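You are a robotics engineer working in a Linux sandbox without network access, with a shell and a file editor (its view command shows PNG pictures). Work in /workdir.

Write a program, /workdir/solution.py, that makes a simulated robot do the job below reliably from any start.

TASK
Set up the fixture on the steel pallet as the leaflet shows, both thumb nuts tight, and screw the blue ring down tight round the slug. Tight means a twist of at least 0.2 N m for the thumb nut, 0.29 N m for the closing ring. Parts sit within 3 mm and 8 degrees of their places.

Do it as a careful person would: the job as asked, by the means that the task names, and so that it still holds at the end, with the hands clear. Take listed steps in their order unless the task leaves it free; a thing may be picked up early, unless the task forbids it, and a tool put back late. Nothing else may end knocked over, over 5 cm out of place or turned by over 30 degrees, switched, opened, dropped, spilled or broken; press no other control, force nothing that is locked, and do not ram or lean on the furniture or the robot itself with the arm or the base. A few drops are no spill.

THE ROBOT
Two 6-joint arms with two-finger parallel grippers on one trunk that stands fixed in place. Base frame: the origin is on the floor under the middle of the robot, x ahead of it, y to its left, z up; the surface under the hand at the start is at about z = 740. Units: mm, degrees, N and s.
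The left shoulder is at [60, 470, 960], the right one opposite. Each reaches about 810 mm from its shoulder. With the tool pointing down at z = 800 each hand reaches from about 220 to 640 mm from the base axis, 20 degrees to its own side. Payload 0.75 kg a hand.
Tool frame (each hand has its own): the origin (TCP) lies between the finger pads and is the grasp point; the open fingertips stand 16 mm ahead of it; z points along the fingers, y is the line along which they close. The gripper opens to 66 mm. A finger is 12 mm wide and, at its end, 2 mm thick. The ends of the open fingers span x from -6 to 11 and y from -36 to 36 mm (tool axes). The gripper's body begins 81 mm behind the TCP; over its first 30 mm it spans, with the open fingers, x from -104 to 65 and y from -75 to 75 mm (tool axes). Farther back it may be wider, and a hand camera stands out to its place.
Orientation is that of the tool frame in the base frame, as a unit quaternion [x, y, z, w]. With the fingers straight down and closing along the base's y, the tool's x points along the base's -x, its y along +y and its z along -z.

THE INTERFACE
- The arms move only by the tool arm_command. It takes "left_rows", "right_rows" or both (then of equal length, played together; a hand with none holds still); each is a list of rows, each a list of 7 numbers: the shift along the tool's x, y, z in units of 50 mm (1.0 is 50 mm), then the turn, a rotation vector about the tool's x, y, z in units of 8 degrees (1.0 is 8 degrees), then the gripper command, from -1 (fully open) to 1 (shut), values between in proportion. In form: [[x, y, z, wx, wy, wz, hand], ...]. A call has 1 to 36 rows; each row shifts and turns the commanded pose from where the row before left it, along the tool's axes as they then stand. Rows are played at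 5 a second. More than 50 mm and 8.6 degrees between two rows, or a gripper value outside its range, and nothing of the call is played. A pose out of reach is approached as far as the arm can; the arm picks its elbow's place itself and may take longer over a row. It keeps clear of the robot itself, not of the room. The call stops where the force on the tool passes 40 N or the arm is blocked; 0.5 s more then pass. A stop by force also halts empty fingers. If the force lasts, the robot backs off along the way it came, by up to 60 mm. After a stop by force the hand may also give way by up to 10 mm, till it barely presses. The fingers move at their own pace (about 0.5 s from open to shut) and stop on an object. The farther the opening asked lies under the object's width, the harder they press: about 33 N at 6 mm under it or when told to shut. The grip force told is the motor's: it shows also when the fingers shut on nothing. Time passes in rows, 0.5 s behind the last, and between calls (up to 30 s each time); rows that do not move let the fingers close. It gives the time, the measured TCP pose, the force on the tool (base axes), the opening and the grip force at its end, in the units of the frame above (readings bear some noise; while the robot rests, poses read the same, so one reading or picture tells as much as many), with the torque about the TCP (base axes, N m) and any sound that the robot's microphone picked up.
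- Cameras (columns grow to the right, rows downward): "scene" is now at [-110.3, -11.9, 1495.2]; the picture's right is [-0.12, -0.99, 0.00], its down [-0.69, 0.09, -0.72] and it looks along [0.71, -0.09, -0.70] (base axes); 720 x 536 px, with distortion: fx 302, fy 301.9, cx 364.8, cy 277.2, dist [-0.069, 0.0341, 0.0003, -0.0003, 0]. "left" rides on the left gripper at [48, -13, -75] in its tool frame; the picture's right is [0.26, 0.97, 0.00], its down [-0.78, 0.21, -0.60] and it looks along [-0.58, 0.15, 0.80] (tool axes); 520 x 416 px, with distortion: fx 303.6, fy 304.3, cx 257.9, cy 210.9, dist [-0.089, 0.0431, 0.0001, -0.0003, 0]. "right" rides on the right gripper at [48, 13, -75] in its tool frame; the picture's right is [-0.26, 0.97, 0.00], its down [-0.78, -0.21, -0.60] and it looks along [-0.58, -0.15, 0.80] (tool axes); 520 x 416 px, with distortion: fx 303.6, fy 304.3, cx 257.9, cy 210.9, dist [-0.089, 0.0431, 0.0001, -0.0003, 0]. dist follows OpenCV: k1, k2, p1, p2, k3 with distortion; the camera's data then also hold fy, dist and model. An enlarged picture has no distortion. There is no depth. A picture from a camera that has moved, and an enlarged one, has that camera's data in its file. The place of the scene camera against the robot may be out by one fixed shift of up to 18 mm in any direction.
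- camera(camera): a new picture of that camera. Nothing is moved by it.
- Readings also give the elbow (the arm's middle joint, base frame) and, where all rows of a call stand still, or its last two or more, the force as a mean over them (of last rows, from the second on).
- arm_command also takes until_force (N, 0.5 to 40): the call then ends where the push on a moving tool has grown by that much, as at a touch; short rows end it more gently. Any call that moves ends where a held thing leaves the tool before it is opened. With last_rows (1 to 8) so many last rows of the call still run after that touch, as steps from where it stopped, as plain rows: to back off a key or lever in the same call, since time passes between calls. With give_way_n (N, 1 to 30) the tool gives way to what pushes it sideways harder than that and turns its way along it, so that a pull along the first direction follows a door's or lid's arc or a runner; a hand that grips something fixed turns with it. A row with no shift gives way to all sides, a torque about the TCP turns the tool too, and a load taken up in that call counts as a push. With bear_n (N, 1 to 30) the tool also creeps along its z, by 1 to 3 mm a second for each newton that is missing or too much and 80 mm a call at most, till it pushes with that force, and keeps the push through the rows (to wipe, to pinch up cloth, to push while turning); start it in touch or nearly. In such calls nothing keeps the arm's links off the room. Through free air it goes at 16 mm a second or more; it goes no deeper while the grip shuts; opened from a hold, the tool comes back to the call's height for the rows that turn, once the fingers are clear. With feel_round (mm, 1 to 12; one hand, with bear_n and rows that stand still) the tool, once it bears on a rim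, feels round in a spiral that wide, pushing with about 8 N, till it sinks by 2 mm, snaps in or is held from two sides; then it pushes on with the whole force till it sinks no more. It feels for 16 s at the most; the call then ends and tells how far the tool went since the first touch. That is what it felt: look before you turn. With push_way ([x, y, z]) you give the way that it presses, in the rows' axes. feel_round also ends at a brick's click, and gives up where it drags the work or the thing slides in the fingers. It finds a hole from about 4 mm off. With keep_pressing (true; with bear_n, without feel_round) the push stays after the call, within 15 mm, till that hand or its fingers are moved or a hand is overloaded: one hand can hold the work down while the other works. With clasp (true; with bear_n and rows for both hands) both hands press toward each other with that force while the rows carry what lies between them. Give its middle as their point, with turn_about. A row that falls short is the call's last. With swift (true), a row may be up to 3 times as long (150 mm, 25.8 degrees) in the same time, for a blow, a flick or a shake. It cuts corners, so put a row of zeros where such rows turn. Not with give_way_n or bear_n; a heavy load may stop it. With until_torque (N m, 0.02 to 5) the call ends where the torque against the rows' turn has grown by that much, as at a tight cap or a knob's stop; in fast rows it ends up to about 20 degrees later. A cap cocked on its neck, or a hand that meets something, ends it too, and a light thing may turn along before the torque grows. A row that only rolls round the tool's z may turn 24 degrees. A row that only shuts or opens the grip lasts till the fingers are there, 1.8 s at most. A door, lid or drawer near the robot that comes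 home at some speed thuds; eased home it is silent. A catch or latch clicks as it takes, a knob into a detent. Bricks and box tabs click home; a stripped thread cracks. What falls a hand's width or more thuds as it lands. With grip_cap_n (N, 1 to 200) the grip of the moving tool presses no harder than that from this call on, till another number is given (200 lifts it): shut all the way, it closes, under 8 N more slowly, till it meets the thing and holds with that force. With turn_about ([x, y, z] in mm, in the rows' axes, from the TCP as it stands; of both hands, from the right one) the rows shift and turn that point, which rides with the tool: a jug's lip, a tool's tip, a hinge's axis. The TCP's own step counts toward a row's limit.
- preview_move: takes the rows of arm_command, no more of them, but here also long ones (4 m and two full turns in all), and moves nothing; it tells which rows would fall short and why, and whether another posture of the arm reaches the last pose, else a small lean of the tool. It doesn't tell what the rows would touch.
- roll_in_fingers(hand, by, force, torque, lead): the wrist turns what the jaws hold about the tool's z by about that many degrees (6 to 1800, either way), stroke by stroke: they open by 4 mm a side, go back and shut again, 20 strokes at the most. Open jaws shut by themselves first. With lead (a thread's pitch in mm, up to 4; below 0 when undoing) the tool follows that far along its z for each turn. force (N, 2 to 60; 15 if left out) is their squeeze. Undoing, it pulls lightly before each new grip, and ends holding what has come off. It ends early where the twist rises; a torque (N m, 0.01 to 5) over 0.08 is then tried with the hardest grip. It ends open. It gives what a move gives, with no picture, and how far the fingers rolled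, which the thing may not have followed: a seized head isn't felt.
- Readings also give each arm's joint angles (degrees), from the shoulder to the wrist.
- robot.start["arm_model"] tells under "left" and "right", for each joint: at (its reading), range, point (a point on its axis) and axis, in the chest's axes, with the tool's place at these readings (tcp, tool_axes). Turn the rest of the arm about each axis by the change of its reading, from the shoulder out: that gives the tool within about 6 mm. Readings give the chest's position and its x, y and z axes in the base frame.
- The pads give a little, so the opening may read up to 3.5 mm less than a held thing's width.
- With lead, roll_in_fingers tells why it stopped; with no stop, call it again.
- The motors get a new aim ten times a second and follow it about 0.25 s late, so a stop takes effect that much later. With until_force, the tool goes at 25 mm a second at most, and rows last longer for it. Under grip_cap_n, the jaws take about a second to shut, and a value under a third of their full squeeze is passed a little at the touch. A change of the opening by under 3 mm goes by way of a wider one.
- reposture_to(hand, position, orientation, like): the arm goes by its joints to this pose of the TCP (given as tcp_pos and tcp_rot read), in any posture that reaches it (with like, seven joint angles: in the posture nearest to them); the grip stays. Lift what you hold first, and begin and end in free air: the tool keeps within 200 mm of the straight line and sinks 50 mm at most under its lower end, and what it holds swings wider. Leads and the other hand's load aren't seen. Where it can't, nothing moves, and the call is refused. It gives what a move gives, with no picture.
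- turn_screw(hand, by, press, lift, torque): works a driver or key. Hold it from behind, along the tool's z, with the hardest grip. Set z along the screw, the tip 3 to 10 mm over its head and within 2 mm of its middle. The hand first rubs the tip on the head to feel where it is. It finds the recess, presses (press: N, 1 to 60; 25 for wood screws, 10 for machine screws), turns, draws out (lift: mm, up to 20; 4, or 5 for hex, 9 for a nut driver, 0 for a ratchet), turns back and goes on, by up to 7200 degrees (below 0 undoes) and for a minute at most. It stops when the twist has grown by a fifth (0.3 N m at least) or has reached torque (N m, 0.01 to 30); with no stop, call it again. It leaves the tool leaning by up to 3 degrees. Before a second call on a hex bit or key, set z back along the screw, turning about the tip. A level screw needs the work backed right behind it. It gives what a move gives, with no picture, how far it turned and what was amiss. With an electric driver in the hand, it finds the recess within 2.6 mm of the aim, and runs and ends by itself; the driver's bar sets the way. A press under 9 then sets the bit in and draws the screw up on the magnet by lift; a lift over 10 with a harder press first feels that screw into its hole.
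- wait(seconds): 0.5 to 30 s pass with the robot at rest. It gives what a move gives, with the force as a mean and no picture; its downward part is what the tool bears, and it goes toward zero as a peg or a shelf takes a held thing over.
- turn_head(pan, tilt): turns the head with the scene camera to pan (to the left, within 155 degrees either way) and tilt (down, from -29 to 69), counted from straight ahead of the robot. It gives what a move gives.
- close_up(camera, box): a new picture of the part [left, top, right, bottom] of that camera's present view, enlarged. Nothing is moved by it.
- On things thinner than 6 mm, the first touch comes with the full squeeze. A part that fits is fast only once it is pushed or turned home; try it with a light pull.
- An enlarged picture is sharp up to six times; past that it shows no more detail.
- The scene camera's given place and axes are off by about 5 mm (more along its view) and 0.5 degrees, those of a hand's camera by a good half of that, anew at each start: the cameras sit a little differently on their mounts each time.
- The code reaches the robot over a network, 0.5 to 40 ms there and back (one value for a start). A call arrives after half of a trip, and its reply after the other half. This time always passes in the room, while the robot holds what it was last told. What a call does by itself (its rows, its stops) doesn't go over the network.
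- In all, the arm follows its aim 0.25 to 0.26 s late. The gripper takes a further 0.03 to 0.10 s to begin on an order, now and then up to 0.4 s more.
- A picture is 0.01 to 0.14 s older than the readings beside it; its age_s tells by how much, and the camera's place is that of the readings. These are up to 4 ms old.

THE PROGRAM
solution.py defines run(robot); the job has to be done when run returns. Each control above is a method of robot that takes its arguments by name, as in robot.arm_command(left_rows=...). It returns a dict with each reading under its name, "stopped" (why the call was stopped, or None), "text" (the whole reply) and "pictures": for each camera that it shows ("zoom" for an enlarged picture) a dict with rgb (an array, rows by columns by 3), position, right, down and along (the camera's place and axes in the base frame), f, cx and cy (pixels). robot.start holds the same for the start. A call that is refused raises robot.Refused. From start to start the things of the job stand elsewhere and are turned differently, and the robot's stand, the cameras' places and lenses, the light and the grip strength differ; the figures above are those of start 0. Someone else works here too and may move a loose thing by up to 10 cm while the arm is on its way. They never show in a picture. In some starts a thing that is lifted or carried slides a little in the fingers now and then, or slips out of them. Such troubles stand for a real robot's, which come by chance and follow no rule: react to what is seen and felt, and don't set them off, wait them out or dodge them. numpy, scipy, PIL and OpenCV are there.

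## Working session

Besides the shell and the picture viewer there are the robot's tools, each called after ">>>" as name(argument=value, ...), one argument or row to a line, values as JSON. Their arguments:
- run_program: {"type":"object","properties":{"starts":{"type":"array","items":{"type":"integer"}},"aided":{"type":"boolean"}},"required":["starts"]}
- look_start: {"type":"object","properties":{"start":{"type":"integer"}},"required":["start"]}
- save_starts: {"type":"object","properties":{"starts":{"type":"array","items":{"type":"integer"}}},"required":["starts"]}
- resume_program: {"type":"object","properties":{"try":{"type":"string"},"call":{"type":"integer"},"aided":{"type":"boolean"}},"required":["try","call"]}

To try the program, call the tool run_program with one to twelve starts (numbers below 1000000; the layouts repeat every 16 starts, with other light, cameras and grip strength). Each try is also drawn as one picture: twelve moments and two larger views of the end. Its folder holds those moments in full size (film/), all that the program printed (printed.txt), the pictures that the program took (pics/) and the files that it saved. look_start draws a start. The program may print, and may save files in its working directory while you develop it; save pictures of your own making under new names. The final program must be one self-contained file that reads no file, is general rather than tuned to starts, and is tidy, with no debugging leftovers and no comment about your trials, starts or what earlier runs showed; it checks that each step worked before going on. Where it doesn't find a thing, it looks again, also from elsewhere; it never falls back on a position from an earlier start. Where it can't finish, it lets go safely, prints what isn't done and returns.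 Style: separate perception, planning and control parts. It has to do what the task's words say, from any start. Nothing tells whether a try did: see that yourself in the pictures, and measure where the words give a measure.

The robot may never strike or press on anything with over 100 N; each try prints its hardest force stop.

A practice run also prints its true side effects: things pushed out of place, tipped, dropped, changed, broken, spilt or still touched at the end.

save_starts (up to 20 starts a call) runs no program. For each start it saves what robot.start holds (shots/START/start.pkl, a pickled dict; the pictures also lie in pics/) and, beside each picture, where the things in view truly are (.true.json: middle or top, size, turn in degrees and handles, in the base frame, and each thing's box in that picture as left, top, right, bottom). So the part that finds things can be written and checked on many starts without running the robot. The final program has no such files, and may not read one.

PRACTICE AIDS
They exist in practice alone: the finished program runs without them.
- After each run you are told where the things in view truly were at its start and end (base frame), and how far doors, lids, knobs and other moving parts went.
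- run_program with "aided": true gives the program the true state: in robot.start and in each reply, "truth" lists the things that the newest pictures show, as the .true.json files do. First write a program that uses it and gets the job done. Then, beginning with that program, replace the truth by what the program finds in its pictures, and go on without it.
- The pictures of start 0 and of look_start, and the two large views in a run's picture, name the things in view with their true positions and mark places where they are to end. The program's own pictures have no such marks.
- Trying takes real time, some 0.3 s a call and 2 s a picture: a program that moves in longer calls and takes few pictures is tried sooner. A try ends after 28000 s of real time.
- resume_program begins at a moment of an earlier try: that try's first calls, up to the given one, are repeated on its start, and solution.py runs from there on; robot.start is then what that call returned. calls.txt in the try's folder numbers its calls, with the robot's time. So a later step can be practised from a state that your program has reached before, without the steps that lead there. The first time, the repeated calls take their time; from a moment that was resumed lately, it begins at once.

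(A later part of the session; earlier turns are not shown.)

```bash
cd /workdir && cat src/h_plan.py
```

```text
# =====================================================================================
# PLANNING
# =====================================================================================

TIP = 16.0
DOWNWARD = turn(Y, 180)
SAFE_TILTS = dict(pin=(), slug=(8,), nut=(10, 20), ring=(15, 30), chuck=(15, 30), riser=(15, 30), jaw=())


class Grasp:
    """A way to hold a part: the tool's pose in the part's frame, and the width between the pads.

    The fingers' middle line crosses the anchor, so deep behind their tips, and leans about the
    closing line. A pinch takes a plate that stands on edge, across its thickness. A pinch or a steep
    grasp may leave the part on its edge, to settle by itself; tips are such poses.
    """

    def __init__(self, kind, anchor, depth, yaw, lean, width, cost, pinch=False):
        middle = 0.5 if kind in ('nut', 'ring') else 2.0
        self.pose = (shift(anchor) @ turn(X, 90 * pinch) @ turn(Z, yaw) @ turn(Y, lean) @ DOWNWARD
                     @ shift(-middle, 0, depth - TIP))
        self.width, self.lean, self.depth = width, lean, depth
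        self.cost = cost + abs(lean) / 60 + (min(abs(lean), 50) / 45) ** 2
        self.opening = min(width + 13, Arm.FULL_OPENING)
        self.tilts = np.array([42, 55] if pinch else [0] + [tilt for tilt in SAFE_TILTS[kind] if abs(lean) - tilt > 20])
        skin = SHAPES[kind].skin
        turns = [turn(X if pinch else np.sign(lean) * heading(yaw + 90), -tilt) for tilt in self.tilts]
        edges = [skin[carry(tip, skin)[:, 2].argmin()] for tip in turns]
        self.tips = np.array([shift(edge) @ tip @ shift(-edge) for tip, edge in zip(turns, edges)])


def make_grasps(kind):
    """The grasps of a part; a nut, a ring or a jaw may have to be taken from its underside."""
    leans = [sign * lean for lean in (0, 5, 10, 15, 20, 27, 35, 42, 48) for sign in (1, -1)][1:]
    steep = [sign * lean for lean in (55, 62, 75, 90, 105, 120, 132, 138, 150, 165, 180) for sign in (1, -1)][:-1]
    table = dict(
        pin=(10.0, [0], leans + steep[:8], [((0, 0, 30), 7, 0), ((0, 0, 29), 3, 0.5), ((0, 0, 28), 0.5, 1.0)]),
        slug=(25.0, [0], leans + steep[:8], [((0, 0, 49), 7, 0), ((0, 0, 42), 7, 0.3), ((0, 0, 42), 3, 0.7)]),
        nut=(26.0, [0], leans + steep, [((0, 0, 11), 6.5, 0), ((0, 0, 11), 4, 0.4), ((0, 0, 13), 4, 0.6), ((0, 0, 11), 2, 0.9)]),
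        ring=(58.0, [0], leans + steep, [((0, 0, 16), 7, 0), ((0, 0, 19), 5, 0.4)]),
        chuck=(46.0, range(0, 180, 15), leans + steep[:4], [((0, 0, 24), 7, 0)]),
        riser=(56.0, [0], leans + steep[:8], [((0, 0, 8), 5.5, 0), ((0, 0, 8), 3, 0.4)]),
        jaw=(36.0, [90, -90], leans + steep, [((0, 2.5, 34), 7, 0), ((0, 2.5, 30), 3, 0.4), ((0, 4, 26), 0, 1.0)]))
    width, yaws, leans, anchors = table[kind]
    grasps = [Grasp(kind, np.array(anchor) - (kind == 'jaw' and abs(lean) > 90) * (2 * anchor[2] - HEIGHT[kind]) * Z,
                    depth, yaw, lean, width, cost) for anchor, depth, cost in anchors for yaw in yaws for lean in leans]
    return grasps + [Grasp(kind, (0, -21, HEIGHT[kind] / 2), 7, 0, lean, HEIGHT[kind], 1.0, pinch=True)
                     for lean in (0, 20, -20, 35, -35) * (kind in PLATES)]


def make_symmetries(kind):
    """The motions that leave a part as it is."""
    step = 15 if kind in ROUND_KINDS else 360 if kind == 'jaw' else 180
    flips = [np.eye(4)] + [turn(X, 180, Z * HEIGHT[kind] / 2)] * (kind in ('pin', 'slug', 'riser'))
    return [flip @ turn(Z, yaw) for flip in flips for yaw in range(0, 360, step)]


GRASPS = {kind: make_grasps(kind) for kind in HEIGHT}
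SLIDING_GRASPS = dict(
    riser=[Grasp('riser', (x, 0, 8), 4, 0, lean, 56.0, abs(x) / 60) for x in (-62, -45, 0, 45, 62) for lean in (0, 20, -20, 35, -35, 48, -48)],
    chuck=[grasp for grasp in GRASPS['chuck'] if abs(grasp.lean) in (0, 20, 35, 48)])
SYMMETRIES = {kind: np.array(make_symmetries(kind)) for kind in HEIGHT}


@functools.lru_cache(64)
def hand_points(opening, outermost=False):
    """Points on the gripper and the margin that each should keep; the margins grow toward the wrist."""
    points = np.vstack([FINGERS[side].skin + side * opening / 2 * Y for side in (-1, 1)] + [SHAPES['palm'].skin])
    if outermost:
        points = points[ConvexHull(points).vertices]
    return points, 0.6 + 0.055 * (TIP - points[:, 2])


def resting(part, pose):
    """The pose at which a part so turned rests on the board, with its middle over that origin."""
    pose = pose @ shift(-part.shape.middle)
    return shift(Z * (BOARD_Z - part.at(pose).skin[:, 2].min())) @ pose


def settled(part, pose):
    """The pose that a part takes when it is left on the board."""
    skin = part.at(pose).skin
    return swing(pose[:3, 2], Z, skin[skin[:, 2].argmin()]) @ pose if pose[2, 2] > 0.5 else pose


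class Planner:
    """Chooses grasps, resting places and paths."""

    APPROACH, SQUEEZE = 42.0, 2.0
    LEVEL_HOLD = 36.0  # at a greater lean a plate sags between the fingers

    def __init__(self, world):
        self.world, self.shunned = world, []

    def strain(self, arm, poses, rise, kind=None):
        """How awkward it is for the arm to be at each pose and to lift such a part from it; infinite if it can't."""
        bare = arm.calibration.bare(poses)
        slack = np.minimum(arm.chain.slack(bare), arm.chain.slack(shift(Z * rise) @ bare))
        q = arm.chain.solve(bare)
        _, _, bend, twist, pitch, roll = np.moveaxis(q, -1, 0)
        lean = np.degrees(np.arccos(np.clip(-bare[..., 2, 2], -1, 1)))
        able = (slack > 2) & (lean < 53) & (bend < 150) & (pitch > 22) & (pitch < 118) & (abs(twist) < 80) & (abs(roll) < 163)
        cost = 1.5 * (1 - slack / 30).clip(0) ** 2 + (roll / 200) ** 2 + (twist / 70) ** 2 + (lean / 60) ** 2
        if kind in PLATES:
            burden = arm.chain.burden(q) * dict(chuck=1.0, riser=0.97)[kind]
            able, cost = able & (burden < 0.997), cost + 3 * ((burden - 0.952) / 0.041).clip(0) ** 2
        for other, pose in self.shunned:
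            if other is arm:
                apart = np.abs(poses - pose)[..., :3, :] / (0.25, 0.25, 0.25, 15)
                cost = cost + 1.5 * (apart.max((-2, -1)) < 1)
        return np.where(able, cost, np.inf)

    @staticmethod
    def reaches(arm, pose):
        """Whether the arm gets to a pose, however awkwardly."""
        return arm.chain.slack(arm.calibration.bare(pose)) > -3 and angle_between(pose[:3, 2], -Z) < 60

    def room(self, pose, opening, part):
        """How much room the open hand has to spare at a pose and on its way there."""
        room = np.inf
        for back, outermost in ((0, True), (0, False), (15, False), (self.APPROACH, False)):
            if room > -self.SQUEEZE:
                points, margins = hand_points(opening, outermost)
                room = min(room, self.world.clearance(carry(pose @ shift(-back * Z), points), margins, [part]))
        return room

    def crowding(self, pose, opening, part):
        """A cost for want of room; the hand gives up its margins only as a last resort."""
        room = self.room(pose, opening, part)
        return np.inf if room <= -self.SQUEEZE else 1.2 * max(0.0, 1 - room / 5) ** 2 + (room < 0) * (5 - 2 * room)

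    def easiest(self, part, tools, strains, opening):
        """The cost and the index of the easiest of some poses of the tool at a part."""
        best = (np.inf, None)
        for k in np.argsort(strains):
            if strains[k] >= best[0]:
                break
            cost = strains[k] + self.crowding(tools[k], opening, part)
            if cost < best[0]:
                best = (cost, k)
        return best

    def has_room(self, part, pose, room):
        """Whether a part at a pose would keep so far from all things but the board."""
        skin, skip = part.at(pose).skin, [part, self.world.board]
        return self.world.clearance(skin + 25 * Z, room, skip) >= 0 and all(
            body.distance(skin).min() >= room for body in self.world.bodies
            if body not in skip and norm(body.middle - skin.mean(0)) < body.shape.radius + part.shape.radius + room)

    def free_spots(self, part, count):
        """Upright poses of a part on the board with room round them, those nearest to the pallet first."""
        world, spots = self.world, []
        half = BOARD_SIZE / 2 - 30
        grid = [(x, y, 0) for x in np.arange(-half[0], half[0], 20) for y in np.arange(-half[1], half[1], 20)]
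        points = sorted(carry(world.board.pose, grid), key=lambda p: norm(p - world.pallet.pose[:3, 3]) + 0.4 * p[0])
        yaws = (0,) if part.kind in ROUND_KINDS else (0, 90, 45, 135)
        for point, yaw, room in ((p, yaw, room) for room in (24, 12) for p in points for yaw in yaws):
            if len(spots) < count and all(norm(point - spot[:3, 3]) > 55 for spot in spots):
                pose = frame(world.board.pose[:3, :3], point) @ turn(Z, yaw)
                overhang = (np.abs(carry(inverse(world.board.pose), part.at(pose).skin)[:, :2]) - BOARD_SIZE / 2).max()
                if overhang < -10 and self.has_room(part, pose, room):
                    spots.append(pose)
        return spots

    def transfer(self, part, seats):
        """The next move on the cheapest way of a part to one of the seats; it may end at a resting place."""
        search = Search(self, part, seats)
        best = search.solve()
        if best.cost > Search.RESTAGING + 0.5:
            spots = self.free_spots(part, 22)
            yaws = range(0, 360, 45) if part.kind == 'jaw' else (0,)
            best = search.solve('upright', [spot @ turn(Z, yaw) for spot in spots[:12] for yaw in yaws])
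            stances = [('overturned', turn(X, -90))] + [('overturned', turn(X, 180))] * bool(part.axis[2] < -0.3)
            for role, stance in [('upright', np.eye(4))] if part.kind in PLATES else stances:
                if best.cost > 3 * Search.RESTAGING:
                    poses = [resting(part, spot @ turn(Z, yaw) @ stance) for spot in spots for yaw in range(0, 360, 30)]
                    best = search.solve(role, [pose for pose in poses if self.has_room(part, pose, 5)])
        if part.kind in PLATES and best.cost > 3.5 * Search.RESTAGING:
            slide = self.slide(part)
            return slide if slide.arm else best
        return best

    def slide(self, part):
        """A short slide that frees a plate which can't be lifted where it lies."""
        best, spins, board = Transfer(np.inf), SYMMETRIES[part.kind], [self.world.board]
        moves = [shift(length * heading(angle)) for length in (30, 55) for angle in range(0, 360, 30)]
        moves = [move for move in moves if self.has_room(part, move @ part.pose, 8)
                 and self.has_room(part, between(np.eye(4), move, 0.4) @ part.pose, 0)
                 and overlap(part.at(move @ part.pose), board) < overlap(part, board) + 12 * (abs(part.axis[2]) < 0.99) + 2]
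        for arm, grasp, start in itertools.product(self.world.link.arms, SLIDING_GRASPS[part.kind], part.pose @ spins):
            tool = start @ grasp.pose
            cost = grasp.cost + self.strain(arm, tool, 15)
            if moves and cost < best.cost:
                cost += self.crowding(tool, grasp.opening, part)
            if moves and cost < best.cost:
                tools = np.array(moves) @ tool
                strains = np.minimum(self.strain(arm, tools, 15, part.kind), self.strain(arm, tools, 15) + 5)
                extra, k = self.easiest(part, tools, strains, grasp.opening)
                if cost + extra < best.cost:
                    best = Transfer(cost + extra, arm, grasp, start, moves[k] @ start, slides=True)
        return best

    def refuge(self, arm):
        """A pose on the board at which the arm can leave its load: upright, or else as it is."""
        part = arm.load
        spots = self.free_spots(part, 8)
        yaws = range(0, 360, 180 if part.kind in PLATES else 30)
        for stance in (np.eye(4), swing(part.pose[2, :3], Z)) * bool(spots):
            poses = np.array([resting(part, spot @ turn(Z, yaw) @ stance) for spot in spots for yaw in yaws])
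            tools = poses @ inverse(arm.hold)
            k = self.easiest(part, tools, self.strain(arm, tools, 20, part.kind), round(arm.grip_width + 9))[1]
            if k is not None:
                return poses[k]

    def strokes(self, part):
        """The arm, the grasp and the poses of an upright part through which one stroke turns it farthest."""
        poses = np.array([part.pose @ turn(Z, yaw) for yaw in range(0, 360, 5)])
        best = (0, None, None, None)
        for grasp, arm in itertools.product(GRASPS[part.kind], self.world.link.arms):
            if abs(grasp.lean) <= 20 and grasp.depth > 6:
                tools = poses @ grasp.pose
                rolls = arm.chain.solve(arm.calibration.bare(tools))[:, 5]
                able = np.isfinite(self.strain(arm, tools, 12)) & (np.abs(rolls) < 153)
                order = np.array([k for k in np.argsort(rolls) if able[k]], int)
                run = max(np.split(order, np.flatnonzero(np.diff(rolls[order]) > 9) + 1), key=len)
                merit = len(run) / (1 + abs(grasp.lean) / 15)
                if merit > best[0] and all(self.room(tool, grasp.width + 9, part) > 0 for tool in tools[run[::4]]):
                    best = (merit, arm, grasp, poses[run])
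        return best[1:]

    def route(self, arm, goal):
        """A path of the joints to a pose, no higher than it needs to be; None if there is none."""
        points, margins = hand_points(round(max(arm.opening, arm.width)))
        if arm.load:
            skin = carry(arm.hold, arm.load.shape.skin)
            points, margins = np.vstack([points, skin]), np.r_[margins, np.full(len(skin), 6.0 * (arm.load.kind in PLATES))]

        def is_free(pose):
            return self.world.clearance(carry(pose, points), margins + 12, [arm.load]) >= 0

        ends = [arm.pose, goal]
        lows = [carry(end, points)[:, 2].min() for end in ends]
        for tuck, level in itertools.product((0, 70), min(lows) + np.arange(0, 260, 15)):
            tops = []
            for end, low in zip(ends, lows):
                inward = unit((arm.chain.shoulder - end[:3, 3]) * (1, 1, 0))
                tops.append(shift(Z * max(0.0, level - low) + tuck * inward * (level - low > 60)) @ end)
            distance, angle = gap(*tops)
            joints = np.linspace(*map(arm.calibration.solve, tops), int(max(distance / 14, angle / 3.5)) + 2)
            crossing = [arm.calibration.pose(q) for q in joints]
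            if distance < 8 and angle < 4 or all(map(is_free, crossing)):
                if arm.load and not tuck:
                    crossing = self.lowered(arm, crossing, ends, is_free)
                up = arm.line(crossing[0], 30) if gap(ends[0], crossing[0])[0] > 1 else []
                down = arm.line(goal, 25, crossing[-1]) if gap(goal, crossing[-1])[0] > 1 else []
                return up + arm.through(crossing, 26 if arm.load else 38) + down

    @staticmethod
    def lowered(arm, crossing, ends, is_free):
        """A level crossing, lowered wherever there is room, so that a load has little way to fall."""
        spare = np.zeros(len(crossing))
        for k, pose in enumerate(crossing):
            for drop in range(6, int(pose[2, 3] - min(end[2, 3] for end in ends)), 6):
                lower = shift(-drop * Z) @ pose
                if arm.chain.slack(arm.calibration.bare(lower)) < 2 or not is_free(lower):
                    break
                spare[k] = drop
        for k, end in zip((0, -1), ends):
            spare[k] = min(spare[k], max(0.0, crossing[k][2, 3] - end[2, 3]))
        along = np.cumsum([0.0] + [gap(a, b)[0] for a, b in zip(crossing, crossing[1:])])
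        drops = (spare + 2.0 * (np.abs(along - along[:, None]) - 16).clip(0)).min(1)
        return [shift(-drop * Z) @ pose for drop, pose in zip(drops, crossing)]


class Transfer:
    """A plan to move a part once: to a seat, or to a resting place if that is None."""

    def __init__(self, cost, arm=None, grasp=None, start=None, end=None, seat=None, slides=False):
        self.cost, self.arm, self.grasp, self.start, self.end = cost, arm, grasp, start, end
        self.seat, self.slides = seat, slides


class Search:
    """Finds the cheapest chain of up to four moves that brings a part to a seat.

    Two tables tell, for each stop and each hold, what it costs to pick the part up there and to
    place it there. They begin as lower bounds, and are made exact where the cheapest chain runs.
    """

    PICK, PLACE = 0, 1
    RESTAGING = 2.2

    def __init__(self, planner, part, seats):
        self.planner, self.part, self.seats = planner, part, seats
        self.holds = list(itertools.product(planner.world.link.arms, GRASPS[part.kind]))
        self.stops, self.chosen = [], {}
        self.costs = np.zeros((2, 0, len(self.holds)))
        self.add('start', [part.pose])
        self.add('seat', [seat.pose for seat in seats])

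    def options(self, action, role, poses, hold):
        """For each of the poses, those that come to the same, and what they cost if nothing is near."""
        (arm, grasp), same, extra = hold, SYMMETRIES[self.part.kind], 0.0
        if action == self.PLACE:
            same = same[same[:, 2, 2] > 0]
            if role == 'upright':
                same, extra = (same[:, None] @ grasp.tips).reshape(-1, 4, 4), np.tile(grasp.tilts / 25, len(same))
        options = np.array(poses)[:, None] @ same
        tools = options @ grasp.pose
        points, margins = hand_points(grasp.opening, True)
        lowest = (tools[..., 2, :3] @ points.T - margins).min(-1) + tools[..., 2, 3]
        able = lowest > (BENCH_Z if role == 'start' else BOARD_Z)
        if role == 'seat' and self.part.kind in PLATES:
            able &= abs(grasp.lean) < Planner.LEVEL_HOLD
        strains = self.planner.strain(arm, tools, self.seats[0].hover if role == 'seat' else 18, self.part.kind)
        return options, np.where(able, strains + extra, np.inf)

    def add(self, role, poses):
        costs = np.full((2, len(poses), len(self.holds)), np.inf)
        for action in dict(start=[self.PICK], seat=[self.PLACE]).get(role, [self.PICK, self.PLACE]):
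            for k, hold in enumerate(self.holds):
                costs[action, :, k] = self.options(action, role, poses, hold)[1].min(1)
        self.stops += [(role, pose) for pose in poses]
        self.costs = np.concatenate([self.costs, costs], 1)

    def make_exact(self, action, stop, k):
        (role, pose), grasp = self.stops[stop], self.holds[k][1]
        (options,), (strains,) = self.options(action, role, [pose], self.holds[k])
        opening = grasp.opening if action == self.PICK else grasp.width + 7
        self.costs[action, stop, k], best = self.planner.easiest(self.part, options @ grasp.pose, strains, opening)
        self.chosen[action, stop, k] = None if best is None else options[best]

    def cheapest_chain(self):
        """The cost of the cheapest chain by the tables, and the entries that it runs through."""
        done = np.array([role == 'seat' for role, _ in self.stops])
        grasps = np.array([grasp.cost for _, grasp in self.holds])
        to_go, layers = np.where(done, 0, np.inf), []
        for _ in range(4):
            placing = self.costs[self.PLACE] + to_go[:, None]
            moving = self.costs[self.PICK] + grasps + placing.min(0)
            to_go = np.where(done, 0, moving.min(1) + self.RESTAGING)
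            layers.append((moving.argmin(1), placing.argmin(0)))
        entries, stop = [], 0
        for holds, ends in reversed(layers):
            if not done[stop]:
                entries += [(self.PICK, stop, holds[stop]), (self.PLACE, ends[holds[stop]], holds[stop])]
                stop = ends[holds[stop]]
        return to_go[0] - self.RESTAGING, entries

    def solve(self, role=None, poses=()):
        """The first move of the cheapest chain, after more stops have been added."""
        if poses:
            self.add(role, poses)
        while True:
            cost, entries = self.cheapest_chain()
            if not np.isfinite(cost):
                return Transfer(np.inf)
            rough = [entry for entry in entries if entry not in self.chosen]
            if not rough:
                _, stop, k = entries[1]
                seat = self.seats[stop - 1] if self.stops[stop][0] == 'seat' else None
                return Transfer(cost, *self.holds[k], self.chosen[entries[0]], self.chosen[entries[1]], seat)
            self.make_exact(*rough[0])


class Seat:
    """Where a part belongs on the pallet, and the heights over the pallet's foot on its way there.

    The part's foot is clear of everything at top, meets its guide at entry, and slides freely down to
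    rest. From there a threaded part is screwed down till it takes a twist, in N m.
    """

    def __init__(self, name, kind, pallet, place, entry, top=None, rest=None, twist=None):
        z = place[2, 3]
        self.name, self.kind, self.pallet, self.place, self.twist = name, kind, pallet, place, twist
        self.entry, self.hover, self.rest = entry - z, (top or entry) + 13 - z, (rest or z) - z
        self.part = self.borne = None

    @property
    def pose(self):
        return self.pallet.pose @ self.place

    @property
    def finished(self):
        return self.part is not None and (self.twist is None or self.borne is not None)

    @property
    def fault(self):
        if not self.finished:
            return f'{self.name} is not tight' if self.part else f'{self.name} is not in place'
        if self.twist and self.borne < self.twist:
            return f'{self.name} may not be tight, as the fingers slip on it at {self.borne:.2f} N m'

    def height(self, part):
        """How far a part is above the seat."""
        return (part.middle - carry(self.pose, part.shape.middle))[2]

    def guides(self, part):
        """Whether a part is in this seat's guide, at whatever height."""
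        aside = (part.middle - carry(self.pose, part.shape.middle))[:2]
        return part.kind == self.kind and norm(aside) < 4 and self.height(part) < self.entry + 3

    def holds(self, part):
        """Whether a part has gone in as far as it slides."""
        upright = np.max((part.pose @ SYMMETRIES[self.kind])[:, 2, 2]) > np.cos(np.radians(6))
        return self.guides(part) and upright and self.height(part) < self.rest + 3.2


def make_seats(pallet):
    """The seats in the leaflet's order, in groups within which the order is free."""
    chuck = PALLET_TOP + RISER_TOP
    flange, boss = chuck + FLANGE_TOP, chuck + BOSS_TOP
    floor = boss - BORE_DEPTH
    slug_top = floor + HEIGHT['slug']
    return [
        [Seat('a dowel pin', 'pin', pallet, shift(x, 0, PALLET_TOP - PIN_DEPTH), PALLET_TOP) for x in (-PIN_X, PIN_X)],
        [Seat('the riser', 'riser', pallet, shift(PALLET_TOP * Z), STUD_TOP)],
        [Seat('the chuck body', 'chuck', pallet, shift(chuck * Z), STUD_TOP)],
        [Seat('a thumb nut', 'nut', pallet, shift(x, 0, flange), STUD_TOP, rest=flange + 8.0, twist=0.2)
         for x in (-STUD_X, STUD_X)],
        [Seat('a soft jaw', 'jaw', pallet, shift(floor * Z) @ turn(Z, yaw), boss) for yaw in (0, 180)],
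        [Seat('the slug', 'slug', pallet, shift(floor * Z), floor + HEIGHT['jaw'])],
        [Seat('the ring', 'ring', pallet, shift(RING_Z * Z), slug_top - 26, top=slug_top, rest=RING_Z + 6, twist=0.29)]]
```

```bash
cd /workdir && cat src/g_arm.py src/f_kinematics.py
```

```text
class Calibration:
    """A Kalman filter for where a tool truly is, given its joint readings.

    Its state holds joint offsets, the joints' sag under the arm's own weight, a shift of the
    arm's base and a twist of the tool.
    """

    SIGMA = np.r_[[0.7, 0.7, 1.0, 2.6, 2.6, 2.8], [0.3, 0.3, 0.5, 0.8, 0.8, 0.3], [10, 10, 4], spread(1.0, 0.5)]

    def __init__(self, chain):
        self.chain = chain
        self.state, self.covariance = np.zeros(21), np.diag(self.SIGMA ** 2)

    def doubted(self):
        """A copy that is nearly as unsure as at first."""
        other = Calibration(self.chain)
        other.state, other.covariance = self.state, self.covariance + 0.6 * other.covariance
        return other

    def leverage(self, q):
        """How hard a weight at the hand bends each joint, about 1 at the most."""
        return -self.chain.jacobian(q, back=90)[2] / np.radians([1, 550, 300, 110, 110, 1e6])

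    def pose(self, q):
        bent = q + self.state[:6] + self.state[6:12] * self.leverage(q)
        return shift(self.state[12:15]) @ self.chain.forward(bent) @ screw(self.state[15:], 0 * Z)

    def bare(self, poses):
        """Poses of the tool, less the errors at both ends of the chain."""
        return shift(-self.state[12:15]) @ poses @ inverse(screw(self.state[15:], 0 * Z))

    def solve(self, pose):
        """The joint readings at which the tool is truly at this pose."""
        pose = self.bare(pose)
        offsets = self.state[:6] + self.state[6:12] * self.leverage(self.chain.solve(pose) - self.state[:6])
        return self.chain.solve(pose, offsets[2]) - offsets

    def sensitivity(self, q):
        joints = self.chain.jacobian(q)
        return np.hstack([joints, joints * self.leverage(q), np.eye(6)[:, :3], np.kron(np.eye(2), self.pose(q)[:3, :3])])

    def doubt(self, q):
        """The covariance of the tool's pose."""
        rows = self.sensitivity(q)
        return rows @ self.covariance @ rows.T + np.diag(spread(0.1, 0.03) ** 2)

    def learn(self, q, twist, covariance):
        """Takes in what a fit found, which began from doubt(q)."""
        before = self.doubt(q)
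        gain = self.covariance @ self.sensitivity(q).T @ np.linalg.inv(before)
        self.state = self.state + gain @ twist
        self.covariance = self.covariance - gain @ (before - covariance) @ gain.T

    def loosen(self, variances):
        """Lets the joint offsets wander, as they do with travel and load."""
        self.covariance[range(6), range(6)] += variances


class Friction:
    """A Kalman filter for each joint: how far its aim is off, and by what play it trails the aim."""

    SCATTER = np.array([0.09, 0.15, 0.22, 0.12, 0.16, 0.14])
    SOFTNESS = np.array([0.3, 1.0, 0.6, 0.5, 0.6, 0.4])

    def __init__(self):
        self.play = np.array([0.10, 1.10, 0.30, 0.14, 0.18, 0.14])
        self.covariance = np.zeros((6, 2, 2))
        self.covariance[:, 1, 1] = (0.25 * self.play) ** 2
        self.loosen(0.6)

    def loosen(self, degrees):
        self.covariance[:, 0, 0] += (degrees * self.SOFTNESS) ** 2

    def learn(self, way, misses):
        """Takes in by how much the joints that moved missed their goals; gives the errors of their aims."""
        rows = np.stack([np.abs(way), -way], 1)
        linked = np.einsum('jab,jb->ja', self.covariance, rows)
        gain = linked / ((rows * linked).sum(1) + self.SCATTER ** 2)[:, None]
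        self.play = (self.play + gain[:, 1] * misses).clip(0.03, 1.8)
        self.covariance -= gain[:, :, None] * linked[:, None, :]
        self.covariance[:, 1, 1] += (0.03 * self.play * way) ** 2
        return gain[:, 0] * misses


class Arm:
    """One soft arm. Its aims lead the joints by their play in a move, and rest on them afterwards."""

    FULL_OPENING, PAD_GIVE = 66.0, 1.5

    def __init__(self, link, side):
        self.link, self.side = link, side
        self.chain = Chain(link.reading['arm_model'][side], link.CHEST)
        self.calibration, self.friction = Calibration(self.chain), Friction()
        self.q = self.read_joints(link.reading)
        self.aim = self.q.copy()
        self.opening = self.FULL_OPENING
        self.load = self.hold = self.grip_width = None
        self.mount = inverse(self.chain.forward(self.q)) @ View(link.reading['pictures'][side]).pose

    # ---- state

    def read_joints(self, reading):
        """Joint angles from the coarse joint readings and the finer reading of the tool's pose."""
        q = self.chain.from_reading(reading[f'{self.side}_joint angles'])
        pose = frame(Rotation.from_quat(reading[f'{self.side}_tcp_rot']).as_matrix(), reading[f'{self.side}_tcp_pos'])
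        weights = 1 / spread(0.12, 0.06)
        rows = np.vstack([self.chain.jacobian(q) * weights[:, None], np.eye(6) / 0.04])
        return q + np.linalg.lstsq(rows, np.r_[twist_to(self.chain.forward(q), pose) * weights, np.zeros(6)])[0]

    def refresh(self):
        q = self.read_joints(self.link.reading)
        self.calibration.loosen(0.0006 * np.abs(q - self.q) + 0.003 * np.minimum(np.abs(q - self.q), 1.0))
        self.q = q
        self.carry_load()

    def carry_load(self):
        if self.load:
            self.load.pose = self.pose @ self.hold

    @property
    def pose(self):
        return self.calibration.pose(self.q)

    @property
    def width(self):
        return self.link.reading[f'{self.side}_gripper_width']

    @property
    def force(self):
        return np.array(self.link.reading[f'{self.side}_contact_force'])

    @property
    def twist(self):
        """The torque against a clockwise turn about the vertical."""
        return self.link.reading[f'{self.side}_torque'][2]

    def bodies(self, pose):
        """The fingers and the palm at a pose of the tool."""
        width = self.width + self.PAD_GIVE * bool(self.load)
        fingers = [Body('finger', pose @ shift(side * width / 2 * Y), FINGERS[side]) for side in (-1, 1)]
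        return fingers + [Body('palm', pose)]

    # ---- motion

    def rows(self, aims):
        """Rows of arm_command that take the aim through these joint angles."""
        poses = [self.chain.forward(aim) for aim in [self.aim] + aims]
        rows = []
        for start, end in zip(poses, poses[1:]):
            distance, angle = gap(start, end)
            rolls = distance < 1e-6 and norm(start[:3, 2] - end[:3, 2]) < 1e-8
            count = int(max(distance / 48, angle / (23.5 if rolls else 7.8))) + 1
            stops = [between(start, end, k / count) for k in range(count + 1)]
            for a, b in zip(stops, stops[1:]):
                twist = (twist_to(np.eye(4), inverse(a) @ b) / spread(50.0, 8.0)).round(7)
                rows.append([*map(float, twist), 1 - 2 * self.opening / self.FULL_OPENING])
        return rows

    def command(self, aims, **options):
        """Plays aims; gives why the arm stopped early, if it did."""
        rows, stopped = self.rows(aims), None
        while rows and not stopped:
            reply = self.link.call('arm_command', **{f'{self.side}_rows': rows[:36]}, **options)
            stopped = reply['stopped'] or ('a pose was out of reach' if 'out of reach' in reply['text'] else None)
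            rows = rows[36:]
        self.aim = aims[-1]
        if stopped:
            self.forget_aim()
        return stopped

    def forget_aim(self):
        self.aim = self.q.copy()
        self.friction.loosen(1.0)

    def lead(self, path):
        """The aims that take the joints through a path, and the way that each joint moves last."""
        way, turned, aims = np.zeros(6), self.q, []
        for q in path:
            moves = np.where(way * (q - turned) > 0, True, np.abs(q - turned) > np.where(way, 0.1, 0.03))
            way, turned = np.where(moves, np.sign(q - turned), way), np.where(moves, q, turned)
            aims.append(turned + way * self.friction.play)
        return aims, way, turned

    def follow(self, path, **options):
        """Takes the joints through a path in free air, a row for each point."""
        start = self.q
        aims, way, end = self.lead(path)
        stopped = self.command(aims + [aims[-1]] * (1 + (len(aims) > 1)) + [end], **options)
        if not stopped:
            self.friction.loosen(0.03 + 0.012 * np.abs(end - start).max())
            self.aim = self.aim + self.friction.learn(way, self.q - end) + 0.5 * (way == 0) * (self.q - end)
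        return stopped

    def push(self, path, **options):
        """Like follow, but the arm may be held back on its way, and then keeps pushing."""
        aims = self.lead(path)[0]
        return self.command(aims + aims[-1:], **options)

    def relax(self):
        self.command([self.q])

    def line(self, goal, step, start=None):
        """The joints' path for a straight move of the tool, gentle at both ends."""
        start = self.pose if start is None else start
        distance, angle = gap(start, goal)
        return [self.calibration.solve(between(start, goal, share)) for share in eased(max(distance / step, angle / 5))]

    def through(self, poses, step):
        """The joints' path through poses that lie close together, at an even pace."""
        joints = np.array([self.calibration.solve(pose) for pose in poses])
        gaps = np.array([gap(a, b) for a, b in zip(poses, poses[1:])]) / (step, 7)
        rows = np.cumsum(np.r_[0, np.c_[gaps, np.abs(np.diff(joints, axis=0)) / 7].max(1)])
        return list(np.array([np.interp(eased(rows[-1]) * rows[-1], rows, joint) for joint in joints.T]).T)

    def move(self, goal, step=25.0, **options):
        return self.follow(self.line(goal, step), **options)

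    def dip(self, depth):
        """The joint angles after sinking by the shoulder alone, which leaves the other joints at rest."""
        return self.q + np.eye(6)[1] * depth / -self.chain.jacobian(self.q)[2, 1]

    def trim(self, goal, point, tolerance, axes, tries):
        """Brings the tool to a pose by as few joints as will do; gives the miss as a share of the tolerance.

        The miss is judged at a point that rides with the tool, along the columns of axes.
        """
        for attempt in range(2 * tries + 1):
            pose = self.pose
            judge = np.eye(6)
            judge[:3, 3:] = np.cross(carry(pose, point) - pose[:3, 3], np.eye(3))
            judge[:3] = np.linalg.solve(axes, judge[:3])
            judge /= tolerance[:, None]
            miss, rows = judge @ twist_to(pose, goal), judge @ self.chain.jacobian(self.q)
            worst = max(norm(miss[:2]), *np.abs(miss[2:]))
            if worst < 1 + 0.6 * attempt / tries or attempt == 2 * tries:
                return worst
            options = []
            for chosen in np.array(list(itertools.product((0, 1), repeat=6))[1:]):
                used = rows * chosen
                change = np.linalg.solve(used.T @ used + 0.3 * np.eye(6), used.T @ miss)
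                options.append((((miss - used @ change) ** 2).sum() + 0.6 * ((used * Friction.SCATTER) ** 2).sum(), change))
            self.follow([self.q + min(options, key=lambda option: option[0])[1]])

    def set_opening(self, opening, **options):
        self.opening = float(np.clip(opening, 0, self.FULL_OPENING))
        self.command([self.aim], **options)


def eased(count):
    """Shares of a move of so many full steps, with shorter steps at both ends."""
    steps = np.ones(max(int(np.ceil(count)), 1))
    if count > 1.5:
        steps = np.r_[0.45, np.ones(int(np.ceil(count - 1.2))), 0.55, 0.2]
    return np.cumsum(steps) / steps.sum()


class Link:
    """The robot, with its latest reading and both arms."""

    CHEST = np.array([0.0, 0.0, 960.0])

    def __init__(self, robot):
        self.robot, self.reading = robot, robot.start
        self.arms = [Arm(self, side) for side in ('left', 'right')]

    def call(self, name, **arguments):
        try:
            self.reading = getattr(self.robot, name)(**arguments)
        except self.robot.Refused as refusal:
            raise Setback(f'the robot refused a call: {refusal}') from refusal
        for arm in self.arms:
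            arm.refresh()
        return self.reading

    def close_up(self, camera, zoom=1.0, way=Z):
        """An enlarged picture round a direction given in the camera's axes."""
        lens = self.robot.start['pictures'][camera]
        size = np.array(lens['rgb'].shape[1::-1])
        middle = np.array([lens['cx'], lens['cy']]) + lens['f'] * way[:2] / max(way[2], 1e-3)
        corner = (middle - size / zoom / 2).clip(0, size - size / zoom)
        box = [int(round(edge)) for edge in (*corner, *(corner + size / zoom))]
        return View(self.robot.close_up(camera=camera, box=box)['pictures']['zoom'])


# =====================================================================================
# CONTROL
# =====================================================================================

class Chain:
    """Kinematics of one arm: waist, shoulder, elbow, forearm roll, wrist pitch, wrist roll."""

    def __init__(self, model, chest):
        points = np.array(model['point']) + chest
        self.shoulder, elbow, wrist = points[1], points[3], points[5]
        self.lengths = norm(elbow - self.shoulder), norm(wrist - elbow), norm(model['tcp'] + chest - wrist)
        hand = np.sign(model['axis'][0][2])
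        crook = angle_between(elbow - self.shoulder, wrist - elbow) - model['at'][3]
        self.signs = np.array([hand, 1, 1, hand, 1, hand])
        self.zeros = np.array([0, -crook, crook, 0, 0, 0])

    def from_reading(self, angles):
        return np.delete(angles, 2) * self.signs + self.zeros

    def links(self, q):
        upper, fore, hand = self.lengths
        steps = ((self.shoulder, Z), (0 * Z, Y), (upper * Z, Y), (fore * Z, Z), (0 * Z, Y), (0 * Z, Z))
        poses = [np.eye(4)]
        for (offset, axis), angle in zip(steps, q):
            poses.append(poses[-1] @ shift(offset) @ turn(axis, angle))
        return poses[1:] + [poses[-1] @ shift(hand * Z)]

    def forward(self, q):
        return self.links(q)[-1]

    def jacobian(self, q, back=0.0):
        """The twist for a degree of each joint, at a point so far behind the TCP."""
        links = self.links(q)
        axes = np.array([link[:3, k] for link, k in zip(links, (2, 1, 1, 2, 1, 2))])
        levers = carry(links[-1], -back * Z) - np.array([link[:3, 3] for link in links[:6]])
        return np.radians(np.hstack([np.cross(axes, levers), axes]).T)

    def wrist(self, poses):
        return poses[..., :3, 3] - self.lengths[2] * poses[..., :3, 2] - self.shoulder

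    @staticmethod
    def least_bend(wrist):
        """The elbow stays clear of its stretch, and bends more for a low wrist, as the shoulder nears its stop."""
        droop = np.degrees(np.arccos(wrist[..., 2] / np.linalg.norm(wrist, axis=-1)))
        return np.maximum(15.0, 1.7 * (droop - 75))

    def slack(self, poses):
        """How much farther the wrist could go from the shoulder."""
        wrist = self.wrist(poses)
        return sum(self.lengths[:2]) * np.cos(np.radians(self.least_bend(wrist) / 2)) - np.linalg.norm(wrist, axis=-1)

    @staticmethod
    def burden(q):
        """The load on the shoulder when the hand holds a plate, as a share of what it can lift."""
        _, lift, bend, twist, pitch, _ = np.radians(np.moveaxis(q, -1, 0))
        outward = np.sin(lift + bend) * np.cos(pitch) + np.cos(lift + bend) * np.sin(pitch) * np.cos(twist)
        return 0.612 * np.sin(lift) + 0.387 * np.sin(lift + bend) + 0.134 * outward

    def solve(self, poses, elbow_offset=0.0):
        """Joint angles of poses; one out of reach is approached as far as the arm can."""
        (upper, fore, _), wrist = self.lengths, self.wrist(poses)
        x, y, z = np.moveaxis(wrist, -1, 0)
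        cosine = (x * x + y * y + z * z - upper ** 2 - fore ** 2) / (2 * upper * fore)
        bend = np.maximum(np.arccos(np.clip(cosine, -1, 1)), np.radians(self.least_bend(wrist) + elbow_offset))
        lift = np.arctan2(np.hypot(x, y), z) - np.arctan2(fore * np.sin(bend), upper + fore * np.cos(bend))
        waist, slope = np.arctan2(y, x), lift + bend
        row_x, row_y, row_z = np.moveaxis(poses[..., :3, :3], (-2, -1), (0, 1))
        out, side = np.cos(waist) * row_x + np.sin(waist) * row_y, np.cos(waist) * row_y - np.sin(waist) * row_x
        below, ahead = np.cos(slope) * out - np.sin(slope) * row_z, np.sin(slope) * out + np.cos(slope) * row_z
        return np.degrees(np.stack([waist, lift, bend, np.arctan2(side[2], below[2]), np.arccos(np.clip(ahead[2], -1, 1)),
                                    np.arctan2(ahead[1], -ahead[0])], -1))
```

```bash
cd /workdir && cat src/c_vision.py
```

```text
# =====================================================================================
# PERCEPTION
# =====================================================================================

class Body:
    """A shape at a pose in the world; sigma tells how uncertain the pose of a loose one is."""

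    def __init__(self, kind, pose, shape=None):
        self.kind, self.pose, self.shape = kind, pose, shape or SHAPES[kind]
        self.sigma, self.loose, self.seen = None, False, 0.7

    @property
    def middle(self):
        return carry(self.pose, self.shape.middle)

    @property
    def axis(self):
        return self.pose[:3, 2]

    @property
    def tilted(self):
        return abs(self.axis[2]) < np.cos(np.radians(1.5))

    @property
    def skin(self):
        return carry(self.pose, self.shape.skin)

    def distance(self, points):
        return self.shape.distance(carry(inverse(self.pose), points))

    def at(self, pose):
        return Body(self.kind, pose, self.shape)


class View:
    """An undistorted picture and the pose of its camera."""

    BINS = 12

    def __init__(self, picture):
        self.rgb = np.ascontiguousarray(picture['rgb'])
        self.f, self.centre = picture['f'], np.array([picture['cx'], picture['cy']])
        axes = np.array([picture['right'], picture['down'], picture['along']], float).T
        u, _, vt = np.linalg.svd(axes)
        self.pose = frame(u @ vt, picture['position'])
        self.size = np.array(self.rgb.shape[1::-1])
        self.tone = cv2.GaussianBlur(np.log(self.rgb.astype(np.float32) + 30), (0, 0), 0.8)
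        self._maps, self._padded = {}, (None, None)

    @property
    def eye(self):
        return self.pose[:3, 3]

    def project(self, points):
        local = (points - self.eye) @ self.pose[:3, :3]
        depth = np.maximum(local[..., 2], 1e-3)
        return local[..., :2] / depth[..., None] * self.f + self.centre, depth

    def rays(self, pixels):
        flat = (np.asarray(pixels, float) - self.centre) / self.f
        return np.concatenate([flat, np.ones(flat.shape[:-1] + (1,))], -1) @ self.pose[:3, :3].T

    def on_level(self, pixels, z):
        rays = self.rays(pixels)
        return self.eye + rays * ((z - self.eye[2]) / rays[..., 2:])

    def contains(self, pixels, margin=3):
        return ((pixels > margin) & (pixels < self.size - 1 - margin)).all(-1)

    def sample(self, image, pixels):
        pixels = np.asarray(pixels, np.float32)
        return cv2.remap(image, pixels, None, cv2.INTER_LINEAR, borderMode=cv2.BORDER_REPLICATE)

    def edge_maps(self, cell):
        """How much like an edge each cell of so many pixels looks, for each direction."""
        if 1 not in self._maps:
            gx, gy = (cv2.Scharr(self.tone, cv2.CV_32F, 1 - k, k, scale=1 / 32) for k in (0, 1))
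            xx, xy, yy = (cv2.GaussianBlur((a * b).mean(2), (0, 0), 0.8) for a, b in ((gx, gx), (gx, gy), (gy, gy)))
            sharp = np.sqrt(np.hypot(xx - yy, 2 * xy))
            sharp = (sharp - 0.6 * cv2.GaussianBlur(sharp, (0, 0), 3)).clip(0)
            strength = sharp / (sharp + 0.008)
            way = np.arctan2(2 * xy, xx - yy)
            self._maps[1] = np.stack([strength * np.cos(way - np.float32(2 * np.pi * k / self.BINS)).clip(0) ** 4
                                      for k in range(self.BINS)])
        if cell not in self._maps:
            kernel = cv2.getStructuringElement(cv2.MORPH_ELLIPSE, (cell // 2 * 2 + 1,) * 2)
            self._maps[cell] = np.stack([cv2.GaussianBlur(cv2.dilate(m, kernel), (0, 0), cell / 3)[::cell, ::cell]
                                         for m in self._maps[1]])
        return self._maps[cell]

    def slide(self, pixels, bins, weights, reach, cell):
        """Sums of the edge likeness of some points, for all shifts of up to reach cells across the picture."""
        if self._padded[0] != (reach, cell):
            maps = np.pad(self.edge_maps(cell), ((0, 0), (reach, reach), (reach, reach)), constant_values=0.15)
            self._padded = (reach, cell), np.lib.stride_tricks.sliding_window_view(maps, (2 * reach + 1,) * 2, (1, 2))
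        windows = self._padded[1]
        u, v = np.round(pixels / cell).astype(int).clip(0, np.array(windows.shape[2:0:-1]) - 1).T
        return np.tensordot(weights.astype(np.float32), windows[bins, v, u], 1)


class Trace:
    """The edge points of a body that a view should show, with other bodies in the way."""

    def __init__(self, view, body, others=(), margin=3):
        points, tangents, weights = body.shape.outline(carry(inverse(body.pose), view.eye))
        world = carry(body.pose, points)
        pixels, depth = view.project(world)
        along = (view.project(world + 0.1 * tangents @ body.pose[:3, :3].T)[0] - pixels) / 0.1
        weights = weights * (np.hypot(*along.T) * depth / view.f / 0.45).clip(0, 1)  # an edge seen end-on tells little
        keep = np.flatnonzero(view.contains(pixels, margin) & (depth > 15))
        for other in others:
            if other is not body and len(keep):
                keep = keep[~hidden(world[keep], view.eye, other)]
        self.view, self.body, self.total = view, body, weights.sum()
        self.local, self.weights, self.pixels = points[keep], weights[keep], pixels[keep]
        self.scale, self.normals = view.f / depth[keep], unit(along[keep])[:, ::-1] * (1, -1)

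    def __len__(self):
        return len(self.weights)

    @property
    def bins(self):
        angles = np.arctan2(self.normals[:, 1], self.normals[:, 0])
        return np.round(angles / np.pi * View.BINS).astype(int) % View.BINS

    def match(self, reach_mm, reach_px):
        """Finds for each point the likeliest sharp edge across it."""
        reach = np.minimum(reach_px + reach_mm * self.scale, 40)
        steps = np.arange(-int(reach.max()) - 4, int(reach.max()) + 5)
        across = self.pixels[:, None] + steps[:, None] * self.normals[:, None]
        along = self.normals[:, None, ::-1] * (1.2, -1.2)
        tone = sum(self.view.sample(self.view.tone, across + k * along) for k in (-1, 0, 1)) / 3
        slope = np.sqrt(((tone[:, 2:] - tone[:, :-2]) ** 2).mean(2)) / 2
        before, here, after = slope[:, 2:-4], slope[:, 3:-3], slope[:, 4:-2]
        sharp = here - 0.7 * np.minimum(slope[:, :-6], slope[:, 6:])
        strength = (sharp / (sharp.clip(0) + 0.012)).clip(0) * ((here >= before) & (here > after))
        steps = steps[4:-4]
        merit = strength * np.exp(-(steps / reach[:, None]) ** 2) * (np.abs(steps) <= reach[:, None])
        rows, best = np.arange(len(self)), merit.argmax(1)
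        a, b, c = before[rows, best], here[rows, best], after[rows, best]
        self.offsets = steps[best] + (0.5 * (c - a) / np.maximum(2 * b - a - c, 1e-9)).clip(-0.5, 0.5)
        self.strength = np.where(merit[rows, best] > 0, strength[rows, best], 0)
        self.found = self.pixels + self.offsets[:, None] * self.normals
        return self

    def support(self):
        """The weight of the points that lie on an edge of the picture."""
        if not len(self):
            return 0.0
        self.match(0.25, 1.2)
        close = np.exp(-(self.offsets / (0.9 + 0.22 * self.scale)) ** 2)
        return float((self.weights * close * ((self.strength - 0.12) / 0.3).clip(0, 1)).sum())


def hidden(points, eye, body):
    ways = unit(eye - points)
    rel = body.middle - points
    beside = np.linalg.norm(rel - ways * (rel * ways).sum(1, keepdims=True).clip(0), axis=1)
    result = np.zeros(len(points), bool)
    near = np.flatnonzero(beside < body.shape.radius)
    if len(near) and not (body.kind == 'palm' and norm(eye - body.middle) < body.shape.radius):
        back = inverse(body.pose)
        starts, eye = carry(back, points[near] + 2.5 * ways[near]), carry(back, eye)
        result[near] = np.any([solid.blocks(starts, eye, 0.3) for solid in body.shape.solids], axis=0)
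    return result


class Freedom:
    """Bodies and views that may move together in a fit, and how far that is expected."""

    def __init__(self, members, about, sigma, axes=None):
        self.members, self.about = list(members), np.array(about, float)
        self.twist = np.zeros(6)
        basis = np.kron(np.eye(2), np.eye(3) if axes is None else axes)
        self.covariance = basis @ (np.diag(sigma ** 2) if sigma.ndim == 1 else sigma) @ basis.T
        self.information = np.linalg.inv(self.covariance)

    def holds(self, member):
        return any(member is m for m in self.members)

    def move(self, twist):
        motion = screw(twist, self.about)
        for member in self.members:
            member.pose = motion @ member.pose
        self.about = self.about + twist[:3]
        self.twist = self.twist + twist

    def state(self):
        return [member.pose for member in self.members], self.twist, self.about, self.covariance

    def restore(self, state):
        poses, self.twist, self.about, self.covariance = state
        for member, pose in zip(self.members, poses):
            member.pose = pose

    def surprise(self):
        return float(self.twist @ self.information @ self.twist)


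FINE = ((0.7, 2.0), (0.4, 1.5), (0.3, 1.2))
WIDE = ((2.0, 4.0), (1.2, 3.0)) + FINE


def fit(views, bodies, freedoms, others=(), rounds=WIDE):
    """Moves the freedoms until the bodies' edges lie on those of the views."""
    fit_pairs([(view, body, others) for view in views for body in bodies], freedoms, rounds)


def fit_pairs(pairs, freedoms, rounds):
    prior = np.zeros((6 * len(freedoms),) * 2)
    for i, freedom in enumerate(freedoms):
        prior[6 * i:6 * i + 6, 6 * i:6 * i + 6] = freedom.information
    normal = prior
    for reach_mm, reach_px in rounds:
        traces = [Trace(view, body, others) for view, body, others in pairs
                  if any(f.holds(view) != f.holds(body) for f in freedoms)]
        traces = [trace.match(reach_mm, reach_px) for trace in traces if len(trace) > 3]
        for width in (0.8, 0.5, 0.35):
            normal, pull = prior.copy(), -prior @ np.concatenate([f.twist for f in freedoms])
            for trace in traces:
                view, points = trace.view, carry(trace.body.pose, trace.local)
                pixels, depth = view.project(points)
                misses = ((trace.found - pixels) * trace.normals).sum(1)
                slant = (trace.normals * (pixels - view.centre)).sum(1, keepdims=True)
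                push = np.hstack([trace.normals * view.f, -slant]) / depth[:, None] @ view.pose[:3, :3].T
                rows = np.hstack([(f.holds(trace.body) - f.holds(view))
                                  * np.hstack([push, np.cross(points - f.about, push)]) for f in freedoms])
                tolerance = width * (reach_px + reach_mm * trace.scale)
                weights = trace.weights * trace.strength / (1 + (misses / tolerance) ** 2) ** 2
                weights = weights / (0.8 + 0.3 * trace.scale) ** 2
                normal += rows.T @ (rows * weights[:, None])
                pull += rows.T @ (weights * misses)
            step = np.linalg.solve(normal, pull)
            for i, freedom in enumerate(freedoms):
                freedom.move(step[6 * i:6 * i + 6])
    covariance = np.linalg.inv(normal)
    for i, freedom in enumerate(freedoms):
        freedom.covariance = covariance[6 * i:6 * i + 6, 6 * i:6 * i + 6]


def agreement(views, body, others=()):
    """The share of a body's visible edges that the views confirm, and the share that is visible."""
    traces = [Trace(view, body, others) for view in views]
    shown = sum(trace.weights.sum() for trace in traces)
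    visible = max(trace.weights.sum() / max(trace.total, 1) for trace in traces)
    return sum(trace.support() for trace in traces) / max(shown, 8), visible


def support(views, bodies, others):
    """The weight of the bodies' edges that the views confirm."""
    return sum(Trace(view, body, others).support() for view in views for body in bodies)


def levelled(move, way):
    """The level move that looks like a given one to an eye that looks down this way."""
    return move - unit(way) * move[2] / min(unit(way)[2], -0.3)


def best_shifts(view, bodies, others, reach_mm, count=1, cell_mm=1.0):
    """The shifts across the view that best lay the bodies' edges on the picture's."""
    traces = [t for t in (Trace(view, body, others) for body in bodies) if len(t)]
    if not traces:
        return []
    scale = np.median(np.concatenate([trace.scale for trace in traces]))
    cell = int(np.clip(round(scale * cell_mm), 2, 8))
    reach = int(reach_mm * scale / cell) + 1
    sums = sum(view.slide(trace.pixels, trace.bins, trace.weights, reach, cell) for trace in traces)
    sums = sums / max(sum(trace.weights.sum() for trace in traces), 20)
    rows, columns = np.nonzero(sums >= cv2.dilate(sums, np.ones((5, 5))))
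    middle = np.mean(np.vstack([trace.pixels for trace in traces]), 0)
    result = []
    for i in np.argsort(-sums[rows, columns])[:count]:
        rays = view.rays([middle, middle + cell * np.array([columns[i] - reach, rows[i] - reach])])
        result.append((float(sums[rows[i], columns[i]]), (unit(rays[1]) * norm(rays[0]) - rays[0]) * view.f / scale))
    return result


def best_twists(view, traces, freedom, trials, random, cell=4):
    """Twists of a freedom, which holds the view, that lay the traces well on the picture's edges."""
    points = np.vstack([carry(trace.body.pose, trace.local) for trace in traces])
    bins, weights = (np.concatenate([getattr(trace, name) for trace in traces]) for name in ('bins', 'weights'))
    step = len(points) // 400 + 1
    points, bins, weights = points[::step], bins[::step], weights[::step] * step

    def pixels(twist):
        return view.project(carry(inverse(screw(twist, freedom.about)), points))[0]

    drift = np.stack([(pixels(1e-3 * way) - pixels(0 * way)).mean(0) / 1e-3 for way in np.eye(6)], 1)
    doubt = drift @ freedom.covariance @ drift.T
    gain = freedom.covariance @ drift.T @ np.linalg.inv(doubt)
    reach = int(min(3.5 * np.sqrt(doubt.diagonal().max()) / cell + 3, 24))
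    found = []
    for trial in [np.zeros(6), *random.multivariate_normal(np.zeros(6), freedom.covariance, trials)]:
        trial = trial - gain @ drift @ trial
        sums = view.slide(pixels(trial), bins, weights, reach, cell)
        row, column = np.unravel_index(sums.argmax(), sums.shape)
        found.append((sums.max(), trial + gain @ (cell * np.array([column - reach, row - reach]))))
    chosen = []
    for _, twist in sorted(found, key=lambda entry: -entry[0]):
        if len(chosen) < 2 + trials // 50 and all(np.abs(pixels(twist) - pixels(other)).mean() > 2 for other in chosen):
            chosen.append(twist)
    return chosen
```

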